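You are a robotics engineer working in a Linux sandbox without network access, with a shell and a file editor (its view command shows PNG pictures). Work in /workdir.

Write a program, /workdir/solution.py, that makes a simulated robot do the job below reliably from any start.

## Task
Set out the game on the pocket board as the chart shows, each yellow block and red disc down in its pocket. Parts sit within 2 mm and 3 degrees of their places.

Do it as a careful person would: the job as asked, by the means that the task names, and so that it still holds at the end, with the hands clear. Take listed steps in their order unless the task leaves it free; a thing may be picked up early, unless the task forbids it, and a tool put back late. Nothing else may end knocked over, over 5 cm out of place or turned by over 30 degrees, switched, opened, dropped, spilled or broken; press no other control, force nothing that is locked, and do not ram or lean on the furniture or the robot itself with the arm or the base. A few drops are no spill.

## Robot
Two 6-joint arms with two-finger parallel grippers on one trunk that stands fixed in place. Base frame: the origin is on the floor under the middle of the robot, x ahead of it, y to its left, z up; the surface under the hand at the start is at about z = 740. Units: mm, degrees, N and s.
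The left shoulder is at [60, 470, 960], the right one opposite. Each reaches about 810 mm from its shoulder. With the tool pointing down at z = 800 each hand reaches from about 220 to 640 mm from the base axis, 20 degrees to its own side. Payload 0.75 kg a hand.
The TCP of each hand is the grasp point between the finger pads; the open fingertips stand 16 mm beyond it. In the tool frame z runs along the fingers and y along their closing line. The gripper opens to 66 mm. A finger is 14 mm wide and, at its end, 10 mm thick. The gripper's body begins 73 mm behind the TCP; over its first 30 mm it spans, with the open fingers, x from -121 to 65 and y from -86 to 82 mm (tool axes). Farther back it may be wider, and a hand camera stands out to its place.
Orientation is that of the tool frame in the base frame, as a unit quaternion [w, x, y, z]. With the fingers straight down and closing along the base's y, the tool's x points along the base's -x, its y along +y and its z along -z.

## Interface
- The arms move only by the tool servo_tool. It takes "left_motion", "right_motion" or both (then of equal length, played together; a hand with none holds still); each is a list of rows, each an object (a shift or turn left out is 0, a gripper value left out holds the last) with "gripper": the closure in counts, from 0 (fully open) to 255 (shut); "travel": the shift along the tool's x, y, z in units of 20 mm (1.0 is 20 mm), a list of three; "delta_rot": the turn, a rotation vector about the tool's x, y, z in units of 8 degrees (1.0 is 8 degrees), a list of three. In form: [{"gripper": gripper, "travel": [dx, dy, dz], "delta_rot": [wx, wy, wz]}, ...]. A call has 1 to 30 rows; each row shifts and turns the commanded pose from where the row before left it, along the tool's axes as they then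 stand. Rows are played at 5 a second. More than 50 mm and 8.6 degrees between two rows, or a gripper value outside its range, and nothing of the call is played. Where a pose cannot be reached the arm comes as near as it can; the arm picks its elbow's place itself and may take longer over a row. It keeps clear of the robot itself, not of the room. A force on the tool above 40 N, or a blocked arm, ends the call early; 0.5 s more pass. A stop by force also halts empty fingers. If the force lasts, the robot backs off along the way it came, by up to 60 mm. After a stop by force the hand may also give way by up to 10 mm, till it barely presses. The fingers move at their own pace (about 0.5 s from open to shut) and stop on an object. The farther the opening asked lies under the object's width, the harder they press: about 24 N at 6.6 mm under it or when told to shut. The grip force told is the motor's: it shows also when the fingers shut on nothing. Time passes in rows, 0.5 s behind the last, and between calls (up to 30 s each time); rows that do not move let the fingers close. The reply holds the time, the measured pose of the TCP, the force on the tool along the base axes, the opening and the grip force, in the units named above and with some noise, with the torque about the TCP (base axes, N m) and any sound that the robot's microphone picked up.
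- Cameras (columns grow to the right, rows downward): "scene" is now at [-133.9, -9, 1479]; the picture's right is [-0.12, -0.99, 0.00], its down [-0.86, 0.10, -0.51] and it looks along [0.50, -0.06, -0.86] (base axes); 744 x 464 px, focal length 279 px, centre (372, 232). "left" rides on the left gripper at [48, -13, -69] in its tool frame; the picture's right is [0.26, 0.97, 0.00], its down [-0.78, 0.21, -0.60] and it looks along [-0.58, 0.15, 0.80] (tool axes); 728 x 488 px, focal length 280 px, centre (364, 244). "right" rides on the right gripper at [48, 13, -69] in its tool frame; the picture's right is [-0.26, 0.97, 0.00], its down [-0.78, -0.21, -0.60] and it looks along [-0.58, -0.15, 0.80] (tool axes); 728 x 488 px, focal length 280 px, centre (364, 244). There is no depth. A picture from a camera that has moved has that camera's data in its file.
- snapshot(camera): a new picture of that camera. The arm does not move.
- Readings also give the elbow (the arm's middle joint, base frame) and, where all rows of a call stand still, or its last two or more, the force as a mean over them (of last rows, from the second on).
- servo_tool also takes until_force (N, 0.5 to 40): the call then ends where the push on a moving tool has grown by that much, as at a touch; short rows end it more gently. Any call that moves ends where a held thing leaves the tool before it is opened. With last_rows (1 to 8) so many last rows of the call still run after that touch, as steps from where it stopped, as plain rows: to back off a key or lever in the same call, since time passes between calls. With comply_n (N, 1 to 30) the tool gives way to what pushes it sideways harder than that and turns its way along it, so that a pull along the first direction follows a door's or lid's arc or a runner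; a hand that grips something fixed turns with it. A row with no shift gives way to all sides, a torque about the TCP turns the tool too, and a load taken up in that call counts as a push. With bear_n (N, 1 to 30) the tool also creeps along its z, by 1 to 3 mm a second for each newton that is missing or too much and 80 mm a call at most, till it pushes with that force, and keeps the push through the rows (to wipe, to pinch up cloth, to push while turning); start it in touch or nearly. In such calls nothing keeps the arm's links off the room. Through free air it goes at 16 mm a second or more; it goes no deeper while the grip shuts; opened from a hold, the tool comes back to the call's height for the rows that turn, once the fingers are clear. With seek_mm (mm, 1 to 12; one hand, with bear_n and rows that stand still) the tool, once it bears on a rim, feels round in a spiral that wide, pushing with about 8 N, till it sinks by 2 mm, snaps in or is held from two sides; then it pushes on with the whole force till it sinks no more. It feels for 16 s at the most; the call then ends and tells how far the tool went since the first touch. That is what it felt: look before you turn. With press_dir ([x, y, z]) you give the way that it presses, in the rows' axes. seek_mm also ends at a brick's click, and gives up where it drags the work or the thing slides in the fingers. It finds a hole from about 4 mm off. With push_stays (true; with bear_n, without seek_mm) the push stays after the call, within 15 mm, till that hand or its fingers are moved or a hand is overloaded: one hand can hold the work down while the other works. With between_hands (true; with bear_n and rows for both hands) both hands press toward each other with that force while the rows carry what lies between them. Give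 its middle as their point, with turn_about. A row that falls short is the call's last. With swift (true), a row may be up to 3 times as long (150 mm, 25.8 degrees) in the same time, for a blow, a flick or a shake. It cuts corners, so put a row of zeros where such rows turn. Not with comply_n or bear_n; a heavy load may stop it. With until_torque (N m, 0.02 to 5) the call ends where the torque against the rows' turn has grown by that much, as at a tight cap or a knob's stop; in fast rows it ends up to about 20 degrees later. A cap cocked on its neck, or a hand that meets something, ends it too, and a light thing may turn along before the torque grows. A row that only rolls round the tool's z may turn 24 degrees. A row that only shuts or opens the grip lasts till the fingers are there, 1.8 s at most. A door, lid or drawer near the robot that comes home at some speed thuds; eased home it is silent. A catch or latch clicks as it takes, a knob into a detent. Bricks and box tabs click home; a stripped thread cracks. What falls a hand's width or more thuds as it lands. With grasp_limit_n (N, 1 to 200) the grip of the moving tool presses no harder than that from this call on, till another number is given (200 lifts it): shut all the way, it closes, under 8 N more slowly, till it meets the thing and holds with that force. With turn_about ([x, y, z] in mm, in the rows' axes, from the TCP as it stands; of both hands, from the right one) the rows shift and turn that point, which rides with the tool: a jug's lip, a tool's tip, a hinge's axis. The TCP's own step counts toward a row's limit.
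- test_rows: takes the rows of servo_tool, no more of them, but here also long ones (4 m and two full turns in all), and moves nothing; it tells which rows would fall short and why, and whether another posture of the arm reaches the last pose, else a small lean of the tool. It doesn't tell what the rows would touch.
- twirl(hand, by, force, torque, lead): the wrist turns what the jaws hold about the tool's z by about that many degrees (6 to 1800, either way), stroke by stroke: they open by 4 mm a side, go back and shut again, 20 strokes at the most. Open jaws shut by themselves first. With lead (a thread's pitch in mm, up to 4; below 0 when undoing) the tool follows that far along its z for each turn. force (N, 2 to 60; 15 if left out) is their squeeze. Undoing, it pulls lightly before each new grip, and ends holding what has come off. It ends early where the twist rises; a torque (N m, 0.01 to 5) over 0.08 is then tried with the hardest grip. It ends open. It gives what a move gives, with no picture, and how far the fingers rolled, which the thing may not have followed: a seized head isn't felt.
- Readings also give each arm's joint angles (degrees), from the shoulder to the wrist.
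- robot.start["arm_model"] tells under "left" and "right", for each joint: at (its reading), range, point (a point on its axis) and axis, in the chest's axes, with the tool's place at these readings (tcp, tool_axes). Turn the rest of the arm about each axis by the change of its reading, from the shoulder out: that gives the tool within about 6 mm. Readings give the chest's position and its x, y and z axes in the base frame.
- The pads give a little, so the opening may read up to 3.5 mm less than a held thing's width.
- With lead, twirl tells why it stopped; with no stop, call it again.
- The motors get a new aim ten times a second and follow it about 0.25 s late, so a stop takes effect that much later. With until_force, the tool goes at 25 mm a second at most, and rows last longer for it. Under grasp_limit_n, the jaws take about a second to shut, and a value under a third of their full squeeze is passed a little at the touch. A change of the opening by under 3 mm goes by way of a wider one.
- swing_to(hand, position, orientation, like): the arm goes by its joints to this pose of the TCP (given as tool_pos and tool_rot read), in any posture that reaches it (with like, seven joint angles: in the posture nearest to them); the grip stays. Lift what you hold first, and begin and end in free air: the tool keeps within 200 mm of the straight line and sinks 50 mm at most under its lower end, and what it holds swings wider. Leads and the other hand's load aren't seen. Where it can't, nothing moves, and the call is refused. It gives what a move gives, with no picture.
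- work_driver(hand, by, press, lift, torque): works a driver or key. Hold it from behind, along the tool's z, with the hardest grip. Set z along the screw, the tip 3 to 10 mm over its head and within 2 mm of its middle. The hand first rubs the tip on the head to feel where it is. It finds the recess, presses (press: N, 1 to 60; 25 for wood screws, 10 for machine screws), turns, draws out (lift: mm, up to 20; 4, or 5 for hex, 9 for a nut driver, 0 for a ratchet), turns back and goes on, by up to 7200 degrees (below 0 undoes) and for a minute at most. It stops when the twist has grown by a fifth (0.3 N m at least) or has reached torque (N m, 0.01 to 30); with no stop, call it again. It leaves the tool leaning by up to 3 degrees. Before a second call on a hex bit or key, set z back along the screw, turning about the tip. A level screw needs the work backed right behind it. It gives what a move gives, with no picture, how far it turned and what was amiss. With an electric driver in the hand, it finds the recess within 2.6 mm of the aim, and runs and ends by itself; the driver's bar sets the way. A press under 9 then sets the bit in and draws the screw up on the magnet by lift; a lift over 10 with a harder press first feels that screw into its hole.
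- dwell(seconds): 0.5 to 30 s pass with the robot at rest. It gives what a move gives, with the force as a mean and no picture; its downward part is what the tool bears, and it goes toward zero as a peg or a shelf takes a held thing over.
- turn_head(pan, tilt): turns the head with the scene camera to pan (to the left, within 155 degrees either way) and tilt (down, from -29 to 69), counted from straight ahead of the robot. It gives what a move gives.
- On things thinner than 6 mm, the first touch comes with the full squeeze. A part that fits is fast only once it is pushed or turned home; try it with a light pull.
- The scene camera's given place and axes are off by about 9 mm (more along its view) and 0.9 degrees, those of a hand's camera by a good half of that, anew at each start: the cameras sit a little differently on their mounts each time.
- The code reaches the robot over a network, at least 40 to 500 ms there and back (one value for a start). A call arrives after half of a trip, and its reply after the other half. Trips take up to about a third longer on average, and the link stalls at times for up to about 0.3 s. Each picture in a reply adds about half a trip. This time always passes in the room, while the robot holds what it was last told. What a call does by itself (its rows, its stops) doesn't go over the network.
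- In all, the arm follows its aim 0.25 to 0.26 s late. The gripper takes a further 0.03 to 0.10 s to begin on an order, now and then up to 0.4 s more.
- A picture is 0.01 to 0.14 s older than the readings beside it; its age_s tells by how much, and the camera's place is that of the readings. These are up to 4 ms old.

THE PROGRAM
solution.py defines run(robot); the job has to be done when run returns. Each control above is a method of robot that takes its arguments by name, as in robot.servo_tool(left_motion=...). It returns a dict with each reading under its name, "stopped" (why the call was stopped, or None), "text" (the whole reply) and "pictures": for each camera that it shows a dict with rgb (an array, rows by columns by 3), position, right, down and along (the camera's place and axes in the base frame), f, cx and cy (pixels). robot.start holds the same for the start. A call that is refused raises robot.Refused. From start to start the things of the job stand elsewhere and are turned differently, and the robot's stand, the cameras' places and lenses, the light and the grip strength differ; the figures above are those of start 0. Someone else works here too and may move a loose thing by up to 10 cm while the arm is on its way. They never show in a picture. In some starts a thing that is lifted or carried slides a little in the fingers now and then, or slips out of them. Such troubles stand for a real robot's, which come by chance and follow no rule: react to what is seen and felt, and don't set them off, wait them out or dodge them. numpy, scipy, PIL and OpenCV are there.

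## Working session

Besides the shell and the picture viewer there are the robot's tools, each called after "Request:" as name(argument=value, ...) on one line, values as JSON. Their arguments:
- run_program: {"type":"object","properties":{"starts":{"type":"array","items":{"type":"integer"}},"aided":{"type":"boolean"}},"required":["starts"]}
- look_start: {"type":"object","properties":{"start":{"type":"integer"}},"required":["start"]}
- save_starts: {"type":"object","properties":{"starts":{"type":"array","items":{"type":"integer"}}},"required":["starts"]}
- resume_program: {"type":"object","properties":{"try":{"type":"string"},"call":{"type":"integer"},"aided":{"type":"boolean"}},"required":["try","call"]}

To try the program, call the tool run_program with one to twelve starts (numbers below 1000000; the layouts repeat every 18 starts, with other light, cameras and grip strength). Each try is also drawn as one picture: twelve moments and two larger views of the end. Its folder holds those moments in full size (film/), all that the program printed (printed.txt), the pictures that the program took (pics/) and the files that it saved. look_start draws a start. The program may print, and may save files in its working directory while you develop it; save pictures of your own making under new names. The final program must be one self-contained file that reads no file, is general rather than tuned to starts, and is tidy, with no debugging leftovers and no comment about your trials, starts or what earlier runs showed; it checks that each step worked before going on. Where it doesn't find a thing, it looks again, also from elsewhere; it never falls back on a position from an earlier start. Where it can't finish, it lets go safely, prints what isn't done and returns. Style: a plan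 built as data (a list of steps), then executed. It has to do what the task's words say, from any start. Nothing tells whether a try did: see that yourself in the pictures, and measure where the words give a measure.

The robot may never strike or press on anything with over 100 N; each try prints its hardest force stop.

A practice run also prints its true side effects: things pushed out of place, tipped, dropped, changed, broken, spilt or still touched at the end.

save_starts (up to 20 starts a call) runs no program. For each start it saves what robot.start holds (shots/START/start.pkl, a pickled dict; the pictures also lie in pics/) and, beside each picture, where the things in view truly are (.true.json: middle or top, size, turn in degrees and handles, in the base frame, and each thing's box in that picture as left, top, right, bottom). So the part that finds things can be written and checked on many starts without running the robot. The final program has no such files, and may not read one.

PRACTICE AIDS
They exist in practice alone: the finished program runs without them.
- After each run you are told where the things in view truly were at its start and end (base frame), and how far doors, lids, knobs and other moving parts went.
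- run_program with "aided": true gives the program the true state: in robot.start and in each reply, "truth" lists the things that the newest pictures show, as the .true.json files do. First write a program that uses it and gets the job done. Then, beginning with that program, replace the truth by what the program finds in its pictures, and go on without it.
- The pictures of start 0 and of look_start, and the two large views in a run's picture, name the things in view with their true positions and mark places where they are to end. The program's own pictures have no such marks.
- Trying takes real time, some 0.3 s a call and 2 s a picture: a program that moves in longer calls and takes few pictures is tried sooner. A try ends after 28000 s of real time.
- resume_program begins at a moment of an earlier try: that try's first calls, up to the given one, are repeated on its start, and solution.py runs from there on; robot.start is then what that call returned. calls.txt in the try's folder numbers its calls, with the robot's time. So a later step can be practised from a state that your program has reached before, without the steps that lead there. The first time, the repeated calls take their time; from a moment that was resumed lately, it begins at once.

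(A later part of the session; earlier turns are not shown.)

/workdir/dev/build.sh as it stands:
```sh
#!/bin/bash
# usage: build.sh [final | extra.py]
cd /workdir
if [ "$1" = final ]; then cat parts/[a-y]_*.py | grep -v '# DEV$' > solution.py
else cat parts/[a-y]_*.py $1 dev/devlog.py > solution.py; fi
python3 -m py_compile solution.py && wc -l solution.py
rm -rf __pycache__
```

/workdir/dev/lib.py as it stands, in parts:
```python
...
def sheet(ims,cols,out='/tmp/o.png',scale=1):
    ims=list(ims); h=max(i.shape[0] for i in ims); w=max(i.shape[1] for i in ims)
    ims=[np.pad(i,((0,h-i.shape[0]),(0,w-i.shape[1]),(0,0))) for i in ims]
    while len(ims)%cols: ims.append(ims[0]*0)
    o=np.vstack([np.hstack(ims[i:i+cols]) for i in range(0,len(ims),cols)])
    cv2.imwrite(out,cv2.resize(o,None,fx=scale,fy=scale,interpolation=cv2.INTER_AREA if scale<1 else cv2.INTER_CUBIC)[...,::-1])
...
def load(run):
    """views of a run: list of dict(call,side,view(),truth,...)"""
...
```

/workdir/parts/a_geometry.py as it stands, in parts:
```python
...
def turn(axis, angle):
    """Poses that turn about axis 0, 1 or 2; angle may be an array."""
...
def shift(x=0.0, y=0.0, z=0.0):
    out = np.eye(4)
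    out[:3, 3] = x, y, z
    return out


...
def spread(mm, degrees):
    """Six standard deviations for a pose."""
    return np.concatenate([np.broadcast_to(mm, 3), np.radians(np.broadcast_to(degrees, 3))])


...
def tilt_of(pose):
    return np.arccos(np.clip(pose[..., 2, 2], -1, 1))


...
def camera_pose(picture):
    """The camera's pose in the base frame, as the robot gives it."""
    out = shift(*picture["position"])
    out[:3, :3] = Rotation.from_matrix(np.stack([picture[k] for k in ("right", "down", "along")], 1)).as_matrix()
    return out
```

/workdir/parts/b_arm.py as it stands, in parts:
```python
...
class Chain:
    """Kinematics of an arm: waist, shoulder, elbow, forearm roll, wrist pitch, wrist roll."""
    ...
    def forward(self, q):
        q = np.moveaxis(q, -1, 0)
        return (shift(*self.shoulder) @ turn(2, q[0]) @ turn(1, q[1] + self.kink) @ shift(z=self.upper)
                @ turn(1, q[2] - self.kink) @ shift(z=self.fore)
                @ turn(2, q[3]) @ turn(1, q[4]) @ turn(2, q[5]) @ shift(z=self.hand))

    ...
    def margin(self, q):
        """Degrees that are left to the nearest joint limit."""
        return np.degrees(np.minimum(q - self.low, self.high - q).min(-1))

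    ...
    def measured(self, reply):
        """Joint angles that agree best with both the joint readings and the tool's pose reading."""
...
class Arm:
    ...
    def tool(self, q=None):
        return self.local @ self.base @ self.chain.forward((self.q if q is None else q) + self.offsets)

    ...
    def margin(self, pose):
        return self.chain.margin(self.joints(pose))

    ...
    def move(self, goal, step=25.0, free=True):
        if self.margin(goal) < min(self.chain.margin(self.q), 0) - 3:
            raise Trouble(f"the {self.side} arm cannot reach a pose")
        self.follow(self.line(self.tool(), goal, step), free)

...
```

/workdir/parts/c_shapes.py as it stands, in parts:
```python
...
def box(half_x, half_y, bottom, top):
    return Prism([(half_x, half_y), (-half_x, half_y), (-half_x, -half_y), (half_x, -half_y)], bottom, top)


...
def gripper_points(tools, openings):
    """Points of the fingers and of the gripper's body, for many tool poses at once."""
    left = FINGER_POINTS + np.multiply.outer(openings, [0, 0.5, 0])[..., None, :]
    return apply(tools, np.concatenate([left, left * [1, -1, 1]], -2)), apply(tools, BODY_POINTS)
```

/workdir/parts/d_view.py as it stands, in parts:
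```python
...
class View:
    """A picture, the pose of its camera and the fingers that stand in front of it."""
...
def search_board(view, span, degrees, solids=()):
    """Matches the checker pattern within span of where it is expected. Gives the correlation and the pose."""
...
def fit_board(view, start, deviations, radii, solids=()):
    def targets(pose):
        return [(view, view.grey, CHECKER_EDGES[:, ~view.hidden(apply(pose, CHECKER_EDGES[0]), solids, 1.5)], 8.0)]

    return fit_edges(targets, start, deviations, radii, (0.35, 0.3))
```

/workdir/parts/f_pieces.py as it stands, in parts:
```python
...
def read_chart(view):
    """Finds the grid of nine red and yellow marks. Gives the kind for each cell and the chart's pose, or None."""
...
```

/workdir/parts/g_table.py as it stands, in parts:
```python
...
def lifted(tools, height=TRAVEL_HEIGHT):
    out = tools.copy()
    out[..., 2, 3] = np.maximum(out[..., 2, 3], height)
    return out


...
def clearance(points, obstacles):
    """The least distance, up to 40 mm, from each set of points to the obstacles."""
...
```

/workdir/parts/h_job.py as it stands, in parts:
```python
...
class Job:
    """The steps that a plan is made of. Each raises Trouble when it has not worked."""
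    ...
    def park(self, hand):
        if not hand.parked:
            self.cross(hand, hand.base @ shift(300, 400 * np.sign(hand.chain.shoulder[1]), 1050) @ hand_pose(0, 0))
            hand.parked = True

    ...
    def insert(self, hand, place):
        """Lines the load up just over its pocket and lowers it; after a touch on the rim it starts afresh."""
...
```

```bash
cd /workdir/dev; python3 sg3.py | tail -5 | cut -c1-200; cat > sg4.py <<'E'
import sys; sys.path.insert(0,'.')
from lib import *
from multiprocessing import Pool
note=lambda *a:None
class R:
    class Refused(Exception): pass
    def __init__(s,st): s.start=st
def one(d):
    st=pickle.load(open(d+'/start.pkl','rb')); job=Job(R(st)); out=[]
    T=json.load(open(d+'/pics/000_scene.true.json'))['things']
    names=set(t['name'] for t in T)
    obst=[(box(t['size'][0]/2+3,t['size'][1]/2+3,0,t['foot_top_z'][1]-740+2),shift(*t['centre'][:2])@turn(2,np.radians(t['yaw']))) for t in T]
    q0=[h.q.copy() for h in job.hands]; res=[]
    paths=[]
    for h in job.hands:
        P=[h.q]
        def follow(path,free=True,h=h,P=P): P.extend(path); h.q=path[-1]
        h.follow=follow
        m0=h.chain.margin(h.q); z0=h.tool()[2,3]
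        job.recover=lambda hand:None
        h.move(lifted(h.tool()),8,False); job.park(h)
        P=np.array(P); tools=h.tool(P)
        pts=np.concatenate(gripper_points(tools,66.),-2)
        paths.append(pts)
        res+= [m0,z0,h.chain.margin(P).min(),pts[...,2].min(),clearance(pts,obst).min(),np.degrees(tilt_of(tools[0]))]
    gap=min(norm(paths[0][:,:,None]-paths[1][0][None,None],axis=-1).min(),norm(paths[1][:,:,None]-paths[0][-1][None,None],axis=-1).min())
    gap0=norm(paths[0][0][:,None]-paths[1][0][None],axis=-1).min()
    # scene
    pic=st['pictures']['scene']; base=shift(-450,0,-740); view=View(pic,base@camera_pose(pic))
    score,rough=search_board(view,340,30)
    board=fit_board(view,rough,spread((5,5,.01),(.01,.01,2)),(2,1.5)).pose
    view.pose=inv(board)@view.pose; chart=read_chart(view) if score>.6 else None
    b=(inv(base)@board)[:2,3]
    return d.split('/')[-1],res+[gap,gap0,score],b,chart and ''.join(k.colour[0] for _,k in sorted(chart[0].items())),st['head pan, tilt'],names
with Pool(8) as p: out=p.map(one,sorted(glob.glob('/workdir/shots/5???')))
A=np.array([o[1] for o in out]); print('min',A.min(0)); print('max',A.max(0))
print(set().union(*[o[-1] for o in out]))
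for o in out:
    if o[3]!='yyrrryyry' or o[1][-1]<.78 or o[1][-3]<min(o[1][-2]-10,60): print(o[0],np.array(o[1][-3:]),o[2],o[3],o[4])
E
OMP_NUM_THREADS=1 python3 sg4.py; nproc
```

```text
[  11.21   11.21  -12.    305.79  299.9   199.69    0.02    0.01   60.   -470.    960.     -1.  ]
[ 11.24  11.24  66.8  305.93 300.11 199.84   0.1    0.14  60.   470.   960.     1.  ]
[ 11.23  11.23  25.93 305.85 300.   199.73   0.04   0.04  60.     0.   960.     0.  ]
[ 11.24  11.24  52.13 305.9  300.08 199.83   0.07   0.08  60.   470.   960.     1.  ]
{'at': [17.46, -14.59, 0.0, 116.25, -0.08, 79.05, 17.3], 'range': [[-175.0, 175.0], [-104.0, 70.0], [0.0, 0.0], [2.0, 178.0], [-175.0, 175.0], [-105.0, 126.0], [-175.0, 175.0]], 'point': [[60.0, -470.
2multiprocessing.pool.RemoteTraceback: 
"""
Traceback (most recent call last):
  File "/workdir/dev/sg4.py", line 12, in one
    obst=[(box(t['size'][0]/2+3,t['size'][1]/2+3,0,t['foot_top_z'][1]-740+2),shift(*t['centre'][:2])@turn(2,np.radians(t['yaw']))) for t in T]
               ~^^^^^^^^
KeyError: 'size'
"""

The above exception was the direct cause of the following exception:

Traceback (most recent call last):
  File "/workdir/dev/sg4.py", line 35, in <module>
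    with Pool(8) as p: out=p.map(one,sorted(glob.glob('/workdir/shots/5???')))
                           ~~~~~^^^^^^^^^^^^^^^^^^^^^^^^^^^^^^^^^^^^^^^^^^^^^^
KeyError: 'size'
```

```bash
cd /workdir/dev; python3 - <<'E'
import json
for t in json.load(open('/workdir/shots/5000/pics/000_scene.true.json'))['things']:
    if t['name'] not in('glued block','thick disc'): print(str(t)[:400])
E
sed -i "s/for t in T\]$/for t in T if 'size' in t]/; s/Pool(8)/Pool(2)/" sg4.py; OMP_NUM_THREADS=1 python3 sg4.py
```

```text
{'name': 'yellow plug', 'centre': [481.0, 345.0, 746.0], 'size': [12.0, 12.0, 50.0], 'yaw': -90.0, 'tilt': 90, 'foot_top_z': [740.0, 752.0], 'box': [125, 274, 131, 292]}
{'name': 'yellow lead', 'centre': [371.0, 315.0, 743.0], 'corners': [[307.0, 339.0, 742.0], [310.0, 294.0, 742.0], [457.0, 285.0, 746.0], [457.0, 345.0, 746.0]], 'top_z': 746.0, 'box': [127, 283, 163, 355]}
{'name': 'yellow plug', 'centre': [481.0, 285.0, 746.0], 'size': [12.0, 12.0, 50.0], 'yaw': -90.0, 'tilt': 90, 'foot_top_z': [740.0, 752.0], 'box': [153, 265, 159, 284]}
{'name': 'servo carton', 'centre': [365.0, 980.0, 750.0], 'size': [56.0, 42.0, 21.0], 'yaw': -93.0, 'tilt': 0, 'foot_top_z': [740.0, 761.0]}
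{'name': 'camera carton', 'centre': [445.0, 980.0, 748.0], 'size': [46.0, 46.0, 16.0], 'yaw': -90.0, 'tilt': 0, 'foot_top_z': [740.0, 756.0]}
min [-11.64 207.78 -11.64 190.95  40.   178.36  29.55 229.7   29.55 213.14  40.   178.97  52.91  52.91   0.86]
max [ 48.11 337.29  38.32 294.    40.   179.23  52.23 337.7   38.32 294.    40.   179.36 604.2  824.96   0.94]
{'thick disc', 'yellow plug', 'glued block', 'game chart', 'yellow lead', 'camera carton', 'servo carton'}
5002 [262.62 262.62   0.9 ] [446.08 -92.07] None [-12.0, 58.2]
5006 [203.59 203.59   0.94] [ 317.7 -106.6] None [15.9, 57.1]
5007 [319.19 319.19   0.94] [ 344.35 -148.52] None [-10.3, 54.7]
5011 [197.72 197.72   0.93] [381.87 -36.38] None [-6.1, 47.6]
5012 [91.56 91.56  0.91] [382.77 -48.04] None [-9.0, 61.6]
5013 [276.62 276.62   0.91] [319.9  -90.87] None [-8.6, 56.3]
5014 [66.61 66.61  0.93] [389.26 -60.14] None [6.2, 44.3]
5015 [226.72 226.72   0.9 ] [415.61 -96.32] None [8.5, 49.1]
5016 [113.5  113.5    0.92] [432.96 -44.35] None [11.1, 52.8]
5024 [265.89 265.89   0.92] [ 330.85 -102.04] None [-9.7, 42.0]
5025 [211.69 211.69   0.86] [ 320.25 -146.21] None [-16.2, 58.8]
5027 [132.   132.     0.91] [392.46 -51.4 ] None [-11.0, 58.0]
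5029 [77.67 77.67  0.89] [380.06 -40.9 ] None [3.5, 57.2]
5031 [147.55 147.55   0.91] [333.02 -97.05] None [-23.4, 59.5]
5033 [120.3  120.3    0.89] [ 422.18 -107.23] None [12.0, 50.6]
5034 [219.2  219.2    0.91] [425.99 -68.24] None [8.0, 54.2]
5036 [145.11 145.11   0.92] [ 453.83 -161.62] None [-5.1, 50.4]
5038 [232.86 232.86   0.91] [ 427.08 -101.29] None [-4.2, 58.4]
5039 [139.54 139.54   0.9 ] [375.76 -65.87] None [-17.0, 62.1]
5040 [116.18 116.18   0.92] [ 326.34 -101.14] None [-13.9, 51.1]
5041 [68.18 68.18  0.92] [ 342.83 -114.21] None [3.0, 53.1]
5042 [234.92 234.92   0.93] [ 323.63 -113.2 ] None [7.1, 51.9]
5043 [255.36 255.36   0.91] [ 318.62 -155.94] None [-26.3, 64.1]
5047 [118.96 118.96   0.91] [371.76 -54.9 ] None [-6.4, 50.6]
5049 [204.06 204.06   0.92] [ 339.14 -111.22] None [-22.8, 63.0]
5051 [108.21 108.21   0.92] [431.46 -97.84] None [-4.4, 47.0]
5052 [160.55 160.55   0.9 ] [419.99 -59.02] None [-4.4, 56.0]
5054 [153.26 153.26   0.91] [ 457.09 -147.24] None [-4.2, 58.8]
5056 [131.52 131.52   0.91] [ 438.56 -108.83] None [0.6, 49.5]
5057 [140.82 140.82   0.92] [390.8  -80.05] None [17.5, 53.4]
5058 [157.49 157.49   0.92] [323.3  -94.45] None [4.5, 51.9]
5060 [224.86 224.86   0.92] [ 333.02 -116.53] None [9.4, 59.3]
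5061 [220.25 220.25   0.9 ] [ 331.69 -153.19] None [3.2, 57.4]
5062 [242.11 242.11   0.93] [ 445.09 -117.84] None [7.2, 52.1]
5064 [52.91 52.91  0.92] [428.88   1.14] None [5.0, 43.6]
5065 [102.86 102.86   0.92] [382.89 -61.04] None [-18.6, 54.8]
5066 [104.08 104.08   0.92] [382.64 -36.92] None [-23.8, 42.5]
5067 [252.41 252.41   0.87] [345.54 -94.09] None [-29.1, 64.0]
5069 [148.31 148.31   0.9 ] [423.96 -85.16] None [5.6, 51.9]
5070 [158.36 158.36   0.9 ] [441.18 -35.79] None [-7.4, 50.5]
5072 [169.97 169.97   0.91] [ 444.22 -163.87] None [-16.1, 44.8]
5074 [213.47 213.47   0.88] [403.69 -99.08] None [-11.1, 43.2]
5075 [137.45 137.45   0.93] [383.8  -40.84] None [9.0, 47.6]
5078 [144.4  144.4    0.93] [331.6  -82.72] None [2.3, 57.2]
5079 [196.16 196.16   0.92] [ 327.41 -146.78] None [-23.1, 62.0]
```

```bash
cd /workdir/dev; cat > sg5.py <<'E'
import sys; sys.path.insert(0,'.')
from lib import *
rows=[]
for d in sorted(glob.glob('/workdir/shots/5???')):
    st=pickle.load(open(d+'/start.pkl','rb'))
    for s in('left','right'):
        ch=Chain(st,s); q=ch.measured(st); rows.append((d[-4:],s,ch.margin(q),np.degrees(q),ch.forward(q)[:3,3]))
for r in sorted(rows,key=lambda r:r[2])[:7]: print(r)
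print()
for r in sorted(rows,key=lambda r:r[3][1])[:5]: print(r)
ims=[cv2.imread(f'/workdir/shots/{k}/pics/000_scene.png')[...,::-1] for k in (5002,5006,5007,5013,5043,5064)]
sheet(ims,2)
E
OMP_NUM_THREADS=1 python3 sg5.py
```

```text
('5072', 'left', np.float64(-11.642706611055448), array([-58.49,  55.56,  13.59,   0.02, 111.81, -58.12]), array([351.73,  -5.83, 987.69]))
('5006', 'left', np.float64(-0.14541985482686803), array([-63.72,  41.47,  25.09,   0.04, 114.49, -63.38]), array([ 288.12,    8.36, 1065.02]))
('5007', 'left', np.float64(2.3513247331866243), array([-63.88,  41.19,  27.59,   0.02, 112.3 , -63.51]), array([ 288.28,    4.64, 1055.37]))
('5031', 'left', np.float64(2.356367090014778), array([-63.4 ,  39.58,  27.58,  -0.02, 113.79, -63.08]), array([ 288.4 ,   13.79, 1070.  ]))
('5079', 'left', np.float64(4.083846835686645), array([-66.07,  49.18,  29.31,   0.03, 102.73, -65.81]), array([285.5 , -37.83, 971.19]))
('5078', 'left', np.float64(4.272191032420724), array([-57.88,  47.24,  29.5 ,  -0.08, 104.27, -57.42]), array([351.79,   4.71, 989.03]))
('5025', 'left', np.float64(10.15070311474742), array([-66.28,  48.37,  35.37,   0.07,  97.4 , -66.02]), array([284.68, -40.76, 947.78]))

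('5061', 'right', np.float64(49.370681507558494), array([ 18.53, -23.19, 128.63,  -0.1 ,  75.26,  18.42]), array([ 271.91, -399.34,  979.66]))
('5079', 'right', np.float64(43.21136126453994), array([ 15.92, -18.48, 116.33,  -0.07,  82.79,  15.81]), array([ 306.61, -399.92, 1022.73]))
('5007', 'right', np.float64(42.58040401108452), array([ -3.32, -14.24, 111.51,  -0.11,  83.42,  -3.15]), array([ 338.64, -486.53, 1027.69]))
('5025', 'right', np.float64(45.69493766676403), array([ 10.11,  -7.1 , 107.51,  -0.08,  80.31,   9.95]), array([ 369.71, -415.04, 1011.2 ]))
('5013', 'right', np.float64(52.227178227379426), array([  2.12,  -5.42, 112.38,  -0.18,  73.77,   2.24]), array([ 375.1 , -458.94,  977.11]))
```

View /tmp/o.png

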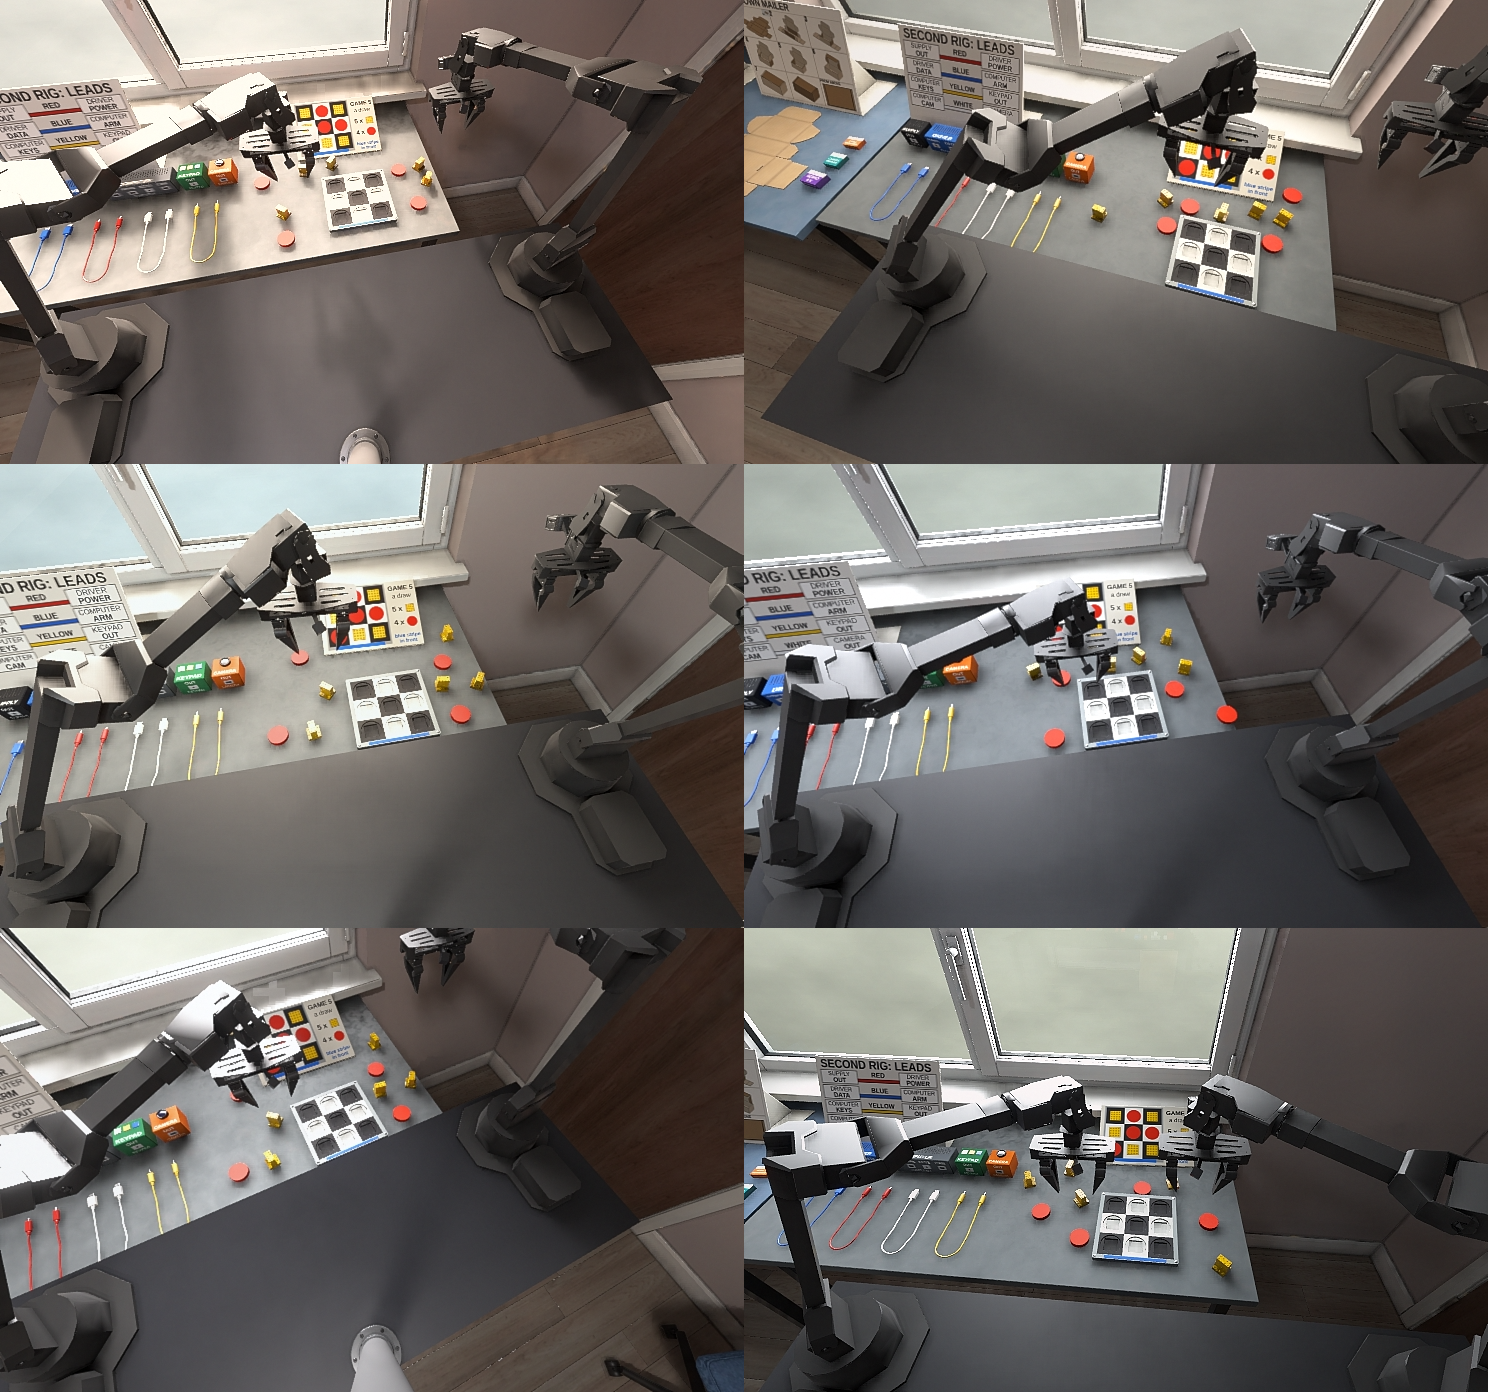

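```bash
cd /workdir; dev/build.sh
```

```text
1721 solution.py
```

Request:
run_program(starts=[3009,5072,5006,5061,5064])

```text
start 3009: the program ran to its end; ended at 1046 s after 429 calls; force stops 0; side effects: none; picture: runs/037_start3009/film.png
truly, at the start (base frame, mm): glued block middle [355.0, -398.0, 759.0], turned -33.0 degrees; thick disc middle [446.0, -328.0, 746.0], turned -126.0 degrees; glued block middle [366.0, -301.0, 759.0], turned 81.0 degrees; glued block middle [542.0, -371.0, 759.0], turned -175.0 degrees; thick disc middle [270.0, -320.0, 746.0], turned -170.0 degrees; thick disc middle [539.0, 71.0, 746.0], turned -126.0 degrees; thick disc middle [296.0, 140.0, 746.0], turned 79.0 degrees; glued block middle [287.0, 53.0, 759.0], turned -171.0 degrees; glued block middle [402.0, 7.0, 759.0], turned 50.0 degrees; yellow plug middle [381.0, 285.0, 746.0], turned -90.0 degrees; yellow lead middle [271.0, 315.0, 743.0]; game chart middle [638.0, -152.0, 786.0], turned -92.0 degrees; yellow plug middle [381.0, 345.0, 746.0], turned -90.0 degrees
truly, at the end (base frame, mm): glued block middle [265.0, -212.0, 763.0], turned 180.0 degrees; thick disc middle [389.0, -150.0, 755.0], turned -96.0 degrees; glued block middle [265.0, -150.0, 763.0], turned 90.0 degrees; glued block middle [389.0, -212.0, 763.0], turned 180.0 degrees; thick disc middle [327.0, -212.0, 755.0], turned -155.0 degrees; thick disc middle [265.0, -88.0, 755.0], turned 129.0 degrees; thick disc middle [327.0, -151.0, 755.0], turned 124.0 degrees; glued block middle [326.0, -89.0, 763.0], turned 180.0 degrees; glued block middle [389.0, -88.0, 763.0], turned 90.0 degrees; yellow plug middle [381.0, 345.0, 746.0], turned -90.0 degrees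; yellow lead middle [271.0, 315.0, 743.0]; yellow plug middle [381.0, 285.0, 746.0], turned -90.0 degrees
The game is set out.

start 5072: the program ran to its end; ended at 1310 s after 488 calls; force stops 0; side effects: none; picture: runs/037_start5072/film.png
truly, at the start (base frame, mm): glued block middle [591.0, -143.0, 759.0], turned -85.0 degrees; thick disc middle [499.0, -332.0, 746.0], turned 154.0 degrees; glued block middle [416.0, -404.0, 759.0], turned -113.0 degrees; glued block middle [598.0, -321.0, 759.0], turned -161.0 degrees; thick disc middle [346.0, -311.0, 746.0], turned -115.0 degrees; thick disc middle [357.0, 6.0, 746.0], turned 3.0 degrees; thick disc middle [568.0, 2.0, 746.0], turned 3.0 degrees; glued block middle [502.0, 26.0, 759.0], turned -10.0 degrees; glued block middle [316.0, 117.0, 759.0], turned 22.0 degrees; yellow plug middle [481.0, 285.0, 746.0], turned -90.0 degrees; yellow lead middle [371.0, 315.0, 743.0]; yellow plug middle [481.0, 345.0, 746.0], turned -90.0 degrees
truly, at the end (base frame, mm): glued block middle [488.0, -89.0, 763.0], turned 0.0 degrees; thick disc middle [488.0, -150.0, 755.0], turned 169.0 degrees; glued block middle [365.0, -212.0, 763.0], turned -90.0 degrees; glued block middle [489.0, -212.0, 763.0], turned 180.0 degrees; thick disc middle [428.0, -212.0, 755.0], turned -100.0 degrees; thick disc middle [426.0, -150.0, 755.0], turned 18.0 degrees; thick disc middle [365.0, -88.0, 755.0], turned -27.0 degrees; glued block middle [426.0, -88.0, 763.0], turned 0.0 degrees; glued block middle [365.0, -151.0, 763.0], turned 0.0 degrees; yellow lead middle [371.0, 315.0, 743.0]; yellow plug middle [481.0, 345.0, 746.0], turned -90.0 degrees; yellow plug middle [481.0, 285.0, 746.0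], turned -90.0 degrees
The game is set out.

start 5006: the program ran to its end; ended at 897 s after 396 calls; force stops 0; side effects: none; picture: runs/037_start5006/film.png
truly, at the start (base frame, mm): glued block middle [490.0, -256.0, 759.0], turned -117.0 degrees; thick disc middle [408.0, -234.0, 746.0], turned -124.0 degrees; glued block middle [497.0, -189.0, 759.0], turned -109.0 degrees; glued block middle [372.0, 212.0, 759.0], turned -101.0 degrees; thick disc middle [585.0, -284.0, 746.0], turned -14.0 degrees; thick disc middle [389.0, 32.0, 746.0], turned 119.0 degrees; thick disc middle [467.0, -16.0, 746.0], turned -1.0 degrees; glued block middle [470.0, 52.0, 759.0], turned -126.0 degrees; glued block middle [464.0, -101.0, 759.0], turned 170.0 degrees; game chart middle [653.0, -83.0, 786.0], turned -88.0 degrees
truly, at the end (base frame, mm): glued block middle [265.0, -162.0, 763.0], turned 90.0 degrees; thick disc middle [327.0, -163.0, 755.0], turned -108.0 degrees; glued block middle [388.0, -162.0, 763.0], turned -90.0 degrees; glued block middle [328.0, -38.0, 763.0], turned 180.0 degrees; thick disc middle [326.0, -100.0, 755.0], turned 46.0 degrees; thick disc middle [265.0, -38.0, 755.0], turned 74.0 degrees; thick disc middle [389.0, -100.0, 755.0], turned -1.0 degrees; glued block middle [389.0, -38.0, 763.0], turned -180.0 degrees; glued block middle [265.0, -100.0, 763.0], turned 179.0 degrees; yellow lead middle [271.0, 365.0, 743.0]; yellow plug middle [381.0, 395.0, 746.0], turned -90.0 degrees; yellow plug middle [381.0, 335.0, 746.0], turned -90.0 degrees
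The game is set out.

start 5061: the program ran to its end; ended at 1244 s after 483 calls; force stops 0; side effects: none; picture: runs/037_start5061/film.png
truly, at the start (base frame, mm): glued block middle [355.0, -398.0, 759.0], turned -33.0 degrees; thick disc middle [446.0, -328.0, 746.0], turned -126.0 degrees; glued block middle [366.0, -301.0, 759.0], turned 81.0 degrees; glued block middle [542.0, -371.0, 759.0], turned -175.0 degrees; thick disc middle [270.0, -320.0, 746.0], turned -170.0 degrees; thick disc middle [539.0, 71.0, 746.0], turned -126.0 degrees; thick disc middle [296.0, 140.0, 746.0], turned 79.0 degrees; glued block middle [287.0, 53.0, 759.0], turned -171.0 degrees; glued block middle [402.0, 7.0, 759.0], turned 50.0 degrees; yellow plug middle [381.0, 285.0, 746.0], turned -90.0 degrees; yellow lead middle [271.0, 315.0, 743.0]; yellow plug middle [381.0, 345.0, 746.0], turned -90.0 degrees; game chart middle [638.0, -152.0, 786.0], turned -92.0 degrees
truly, at the end (base frame, mm): glued block middle [265.0, -211.0, 763.0], turned -180.0 degrees; thick disc middle [389.0, -151.0, 755.0], turned -96.0 degrees; glued block middle [265.0, -151.0, 763.0], turned 0.0 degrees; glued block middle [389.0, -212.0, 763.0], turned 180.0 degrees; thick disc middle [327.0, -212.0, 755.0], turned -156.0 degrees; thick disc middle [265.0, -88.0, 755.0], turned 144.0 degrees; thick disc middle [326.0, -150.0, 755.0], turned 124.0 degrees; glued block middle [327.0, -88.0, 763.0], turned 180.0 degrees; glued block middle [389.0, -88.0, 763.0], turned 90.0 degrees; yellow plug middle [381.0, 345.0, 746.0], turned -90.0 degrees; yellow lead middle [271.0, 315.0, 743.0]; yellow plug middle [381.0, 285.0, 746.0], turned -90.0 degrees
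The game is set out.

start 5064: the program ran to its end; ended at 1284 s after 534 calls; force stops 0; side effects: none; picture: runs/037_start5064/film.png
truly, at the start (base frame, mm): glued block middle [327.0, -206.0, 759.0], turned -131.0 degrees; thick disc middle [458.0, -189.0, 746.0], turned -171.0 degrees; glued block middle [586.0, -98.0, 759.0], turned 13.0 degrees; glued block middle [555.0, 320.0, 759.0], turned 22.0 degrees; thick disc middle [558.0, -10.0, 746.0], turned -135.0 degrees; thick disc middle [452.0, 260.0, 746.0], turned -178.0 degrees; thick disc middle [379.0, 143.0, 746.0], turned 38.0 degrees; glued block middle [499.0, 158.0, 759.0], turned 40.0 degrees; glued block middle [610.0, 208.0, 759.0], turned 170.0 degrees; yellow plug middle [481.0, 435.0, 746.0], turned -90.0 degrees; yellow lead middle [371.0, 465.0, 743.0]
truly, at the end (base frame, mm): glued block middle [365.0, -62.0, 763.0], turned -90.0 degrees; thick disc middle [427.0, -62.0, 755.0], turned -170.0 degrees; glued block middle [489.0, -62.0, 763.0], turned 0.0 degrees; glued block middle [365.0, 0.0, 763.0], turned 0.0 degrees; thick disc middle [489.0, 0.0, 755.0], turned -120.0 degrees; thick disc middle [427.0, -1.0, 755.0], turned 155.0 degrees; thick disc middle [365.0, 63.0, 755.0], turned 23.0 degrees; glued block middle [428.0, 62.0, 763.0], turned 0.0 degrees; glued block middle [489.0, 63.0, 763.0], turned 180.0 degrees; yellow lead middle [371.0, 465.0, 743.0]; yellow plug middle [481.0, 435.0, 746.0], turned -90.0 degrees; yellow plug middle [481.0, 495.0, 746.0], turned -90.0 degrees
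The game is set out.
```

```bash
cd /workdir; dev/build.sh final; cp solution.py dev/old/final_037.py; cd dev; python3 sm.py 037
```

```text
1640 solution.py
== 037_start3009 gates [1, 4, 1, 2, 1, 1, 3, 1, 7] touches 2 merit min 1.64 confirm min 0.96 col min 0.74
== 037_start5006 gates [2, 1, 1, 2, 3, 1, 2, 1, 1] touches 0 merit min 1.63 confirm min 0.94 col min 0.76
== 037_start5061 gates [2, 1, 2, 5, 3, 2, 5, 2, 2] touches 4 merit min 1.20 confirm min 0.95 col min 0.50
   locate yellow [63.02 62.43  2.66] tilt 1.9 yaw 90.6 n 2 col 0.71 share 0.76 match 0.94 handicap 0.08  @288 check right yellow[61.61 62.16]
== 037_start5064 gates [4, 3, 4, 3, 3, 8, 2, 4, 5] touches 3 merit min 1.50 confirm min 0.91 col min 0.73
   in hand 0.86 0.88 0.99 [-1.05  0.7  -4.36 -0.63 -0.14  0.06]  @179 insert left [0. 0.]
== 037_start5072 gates [4, 2, 1, 3, 8, 7, 2, 2, 1] touches 2 merit min 1.32 confirm min 0.95 col min 0.54
```

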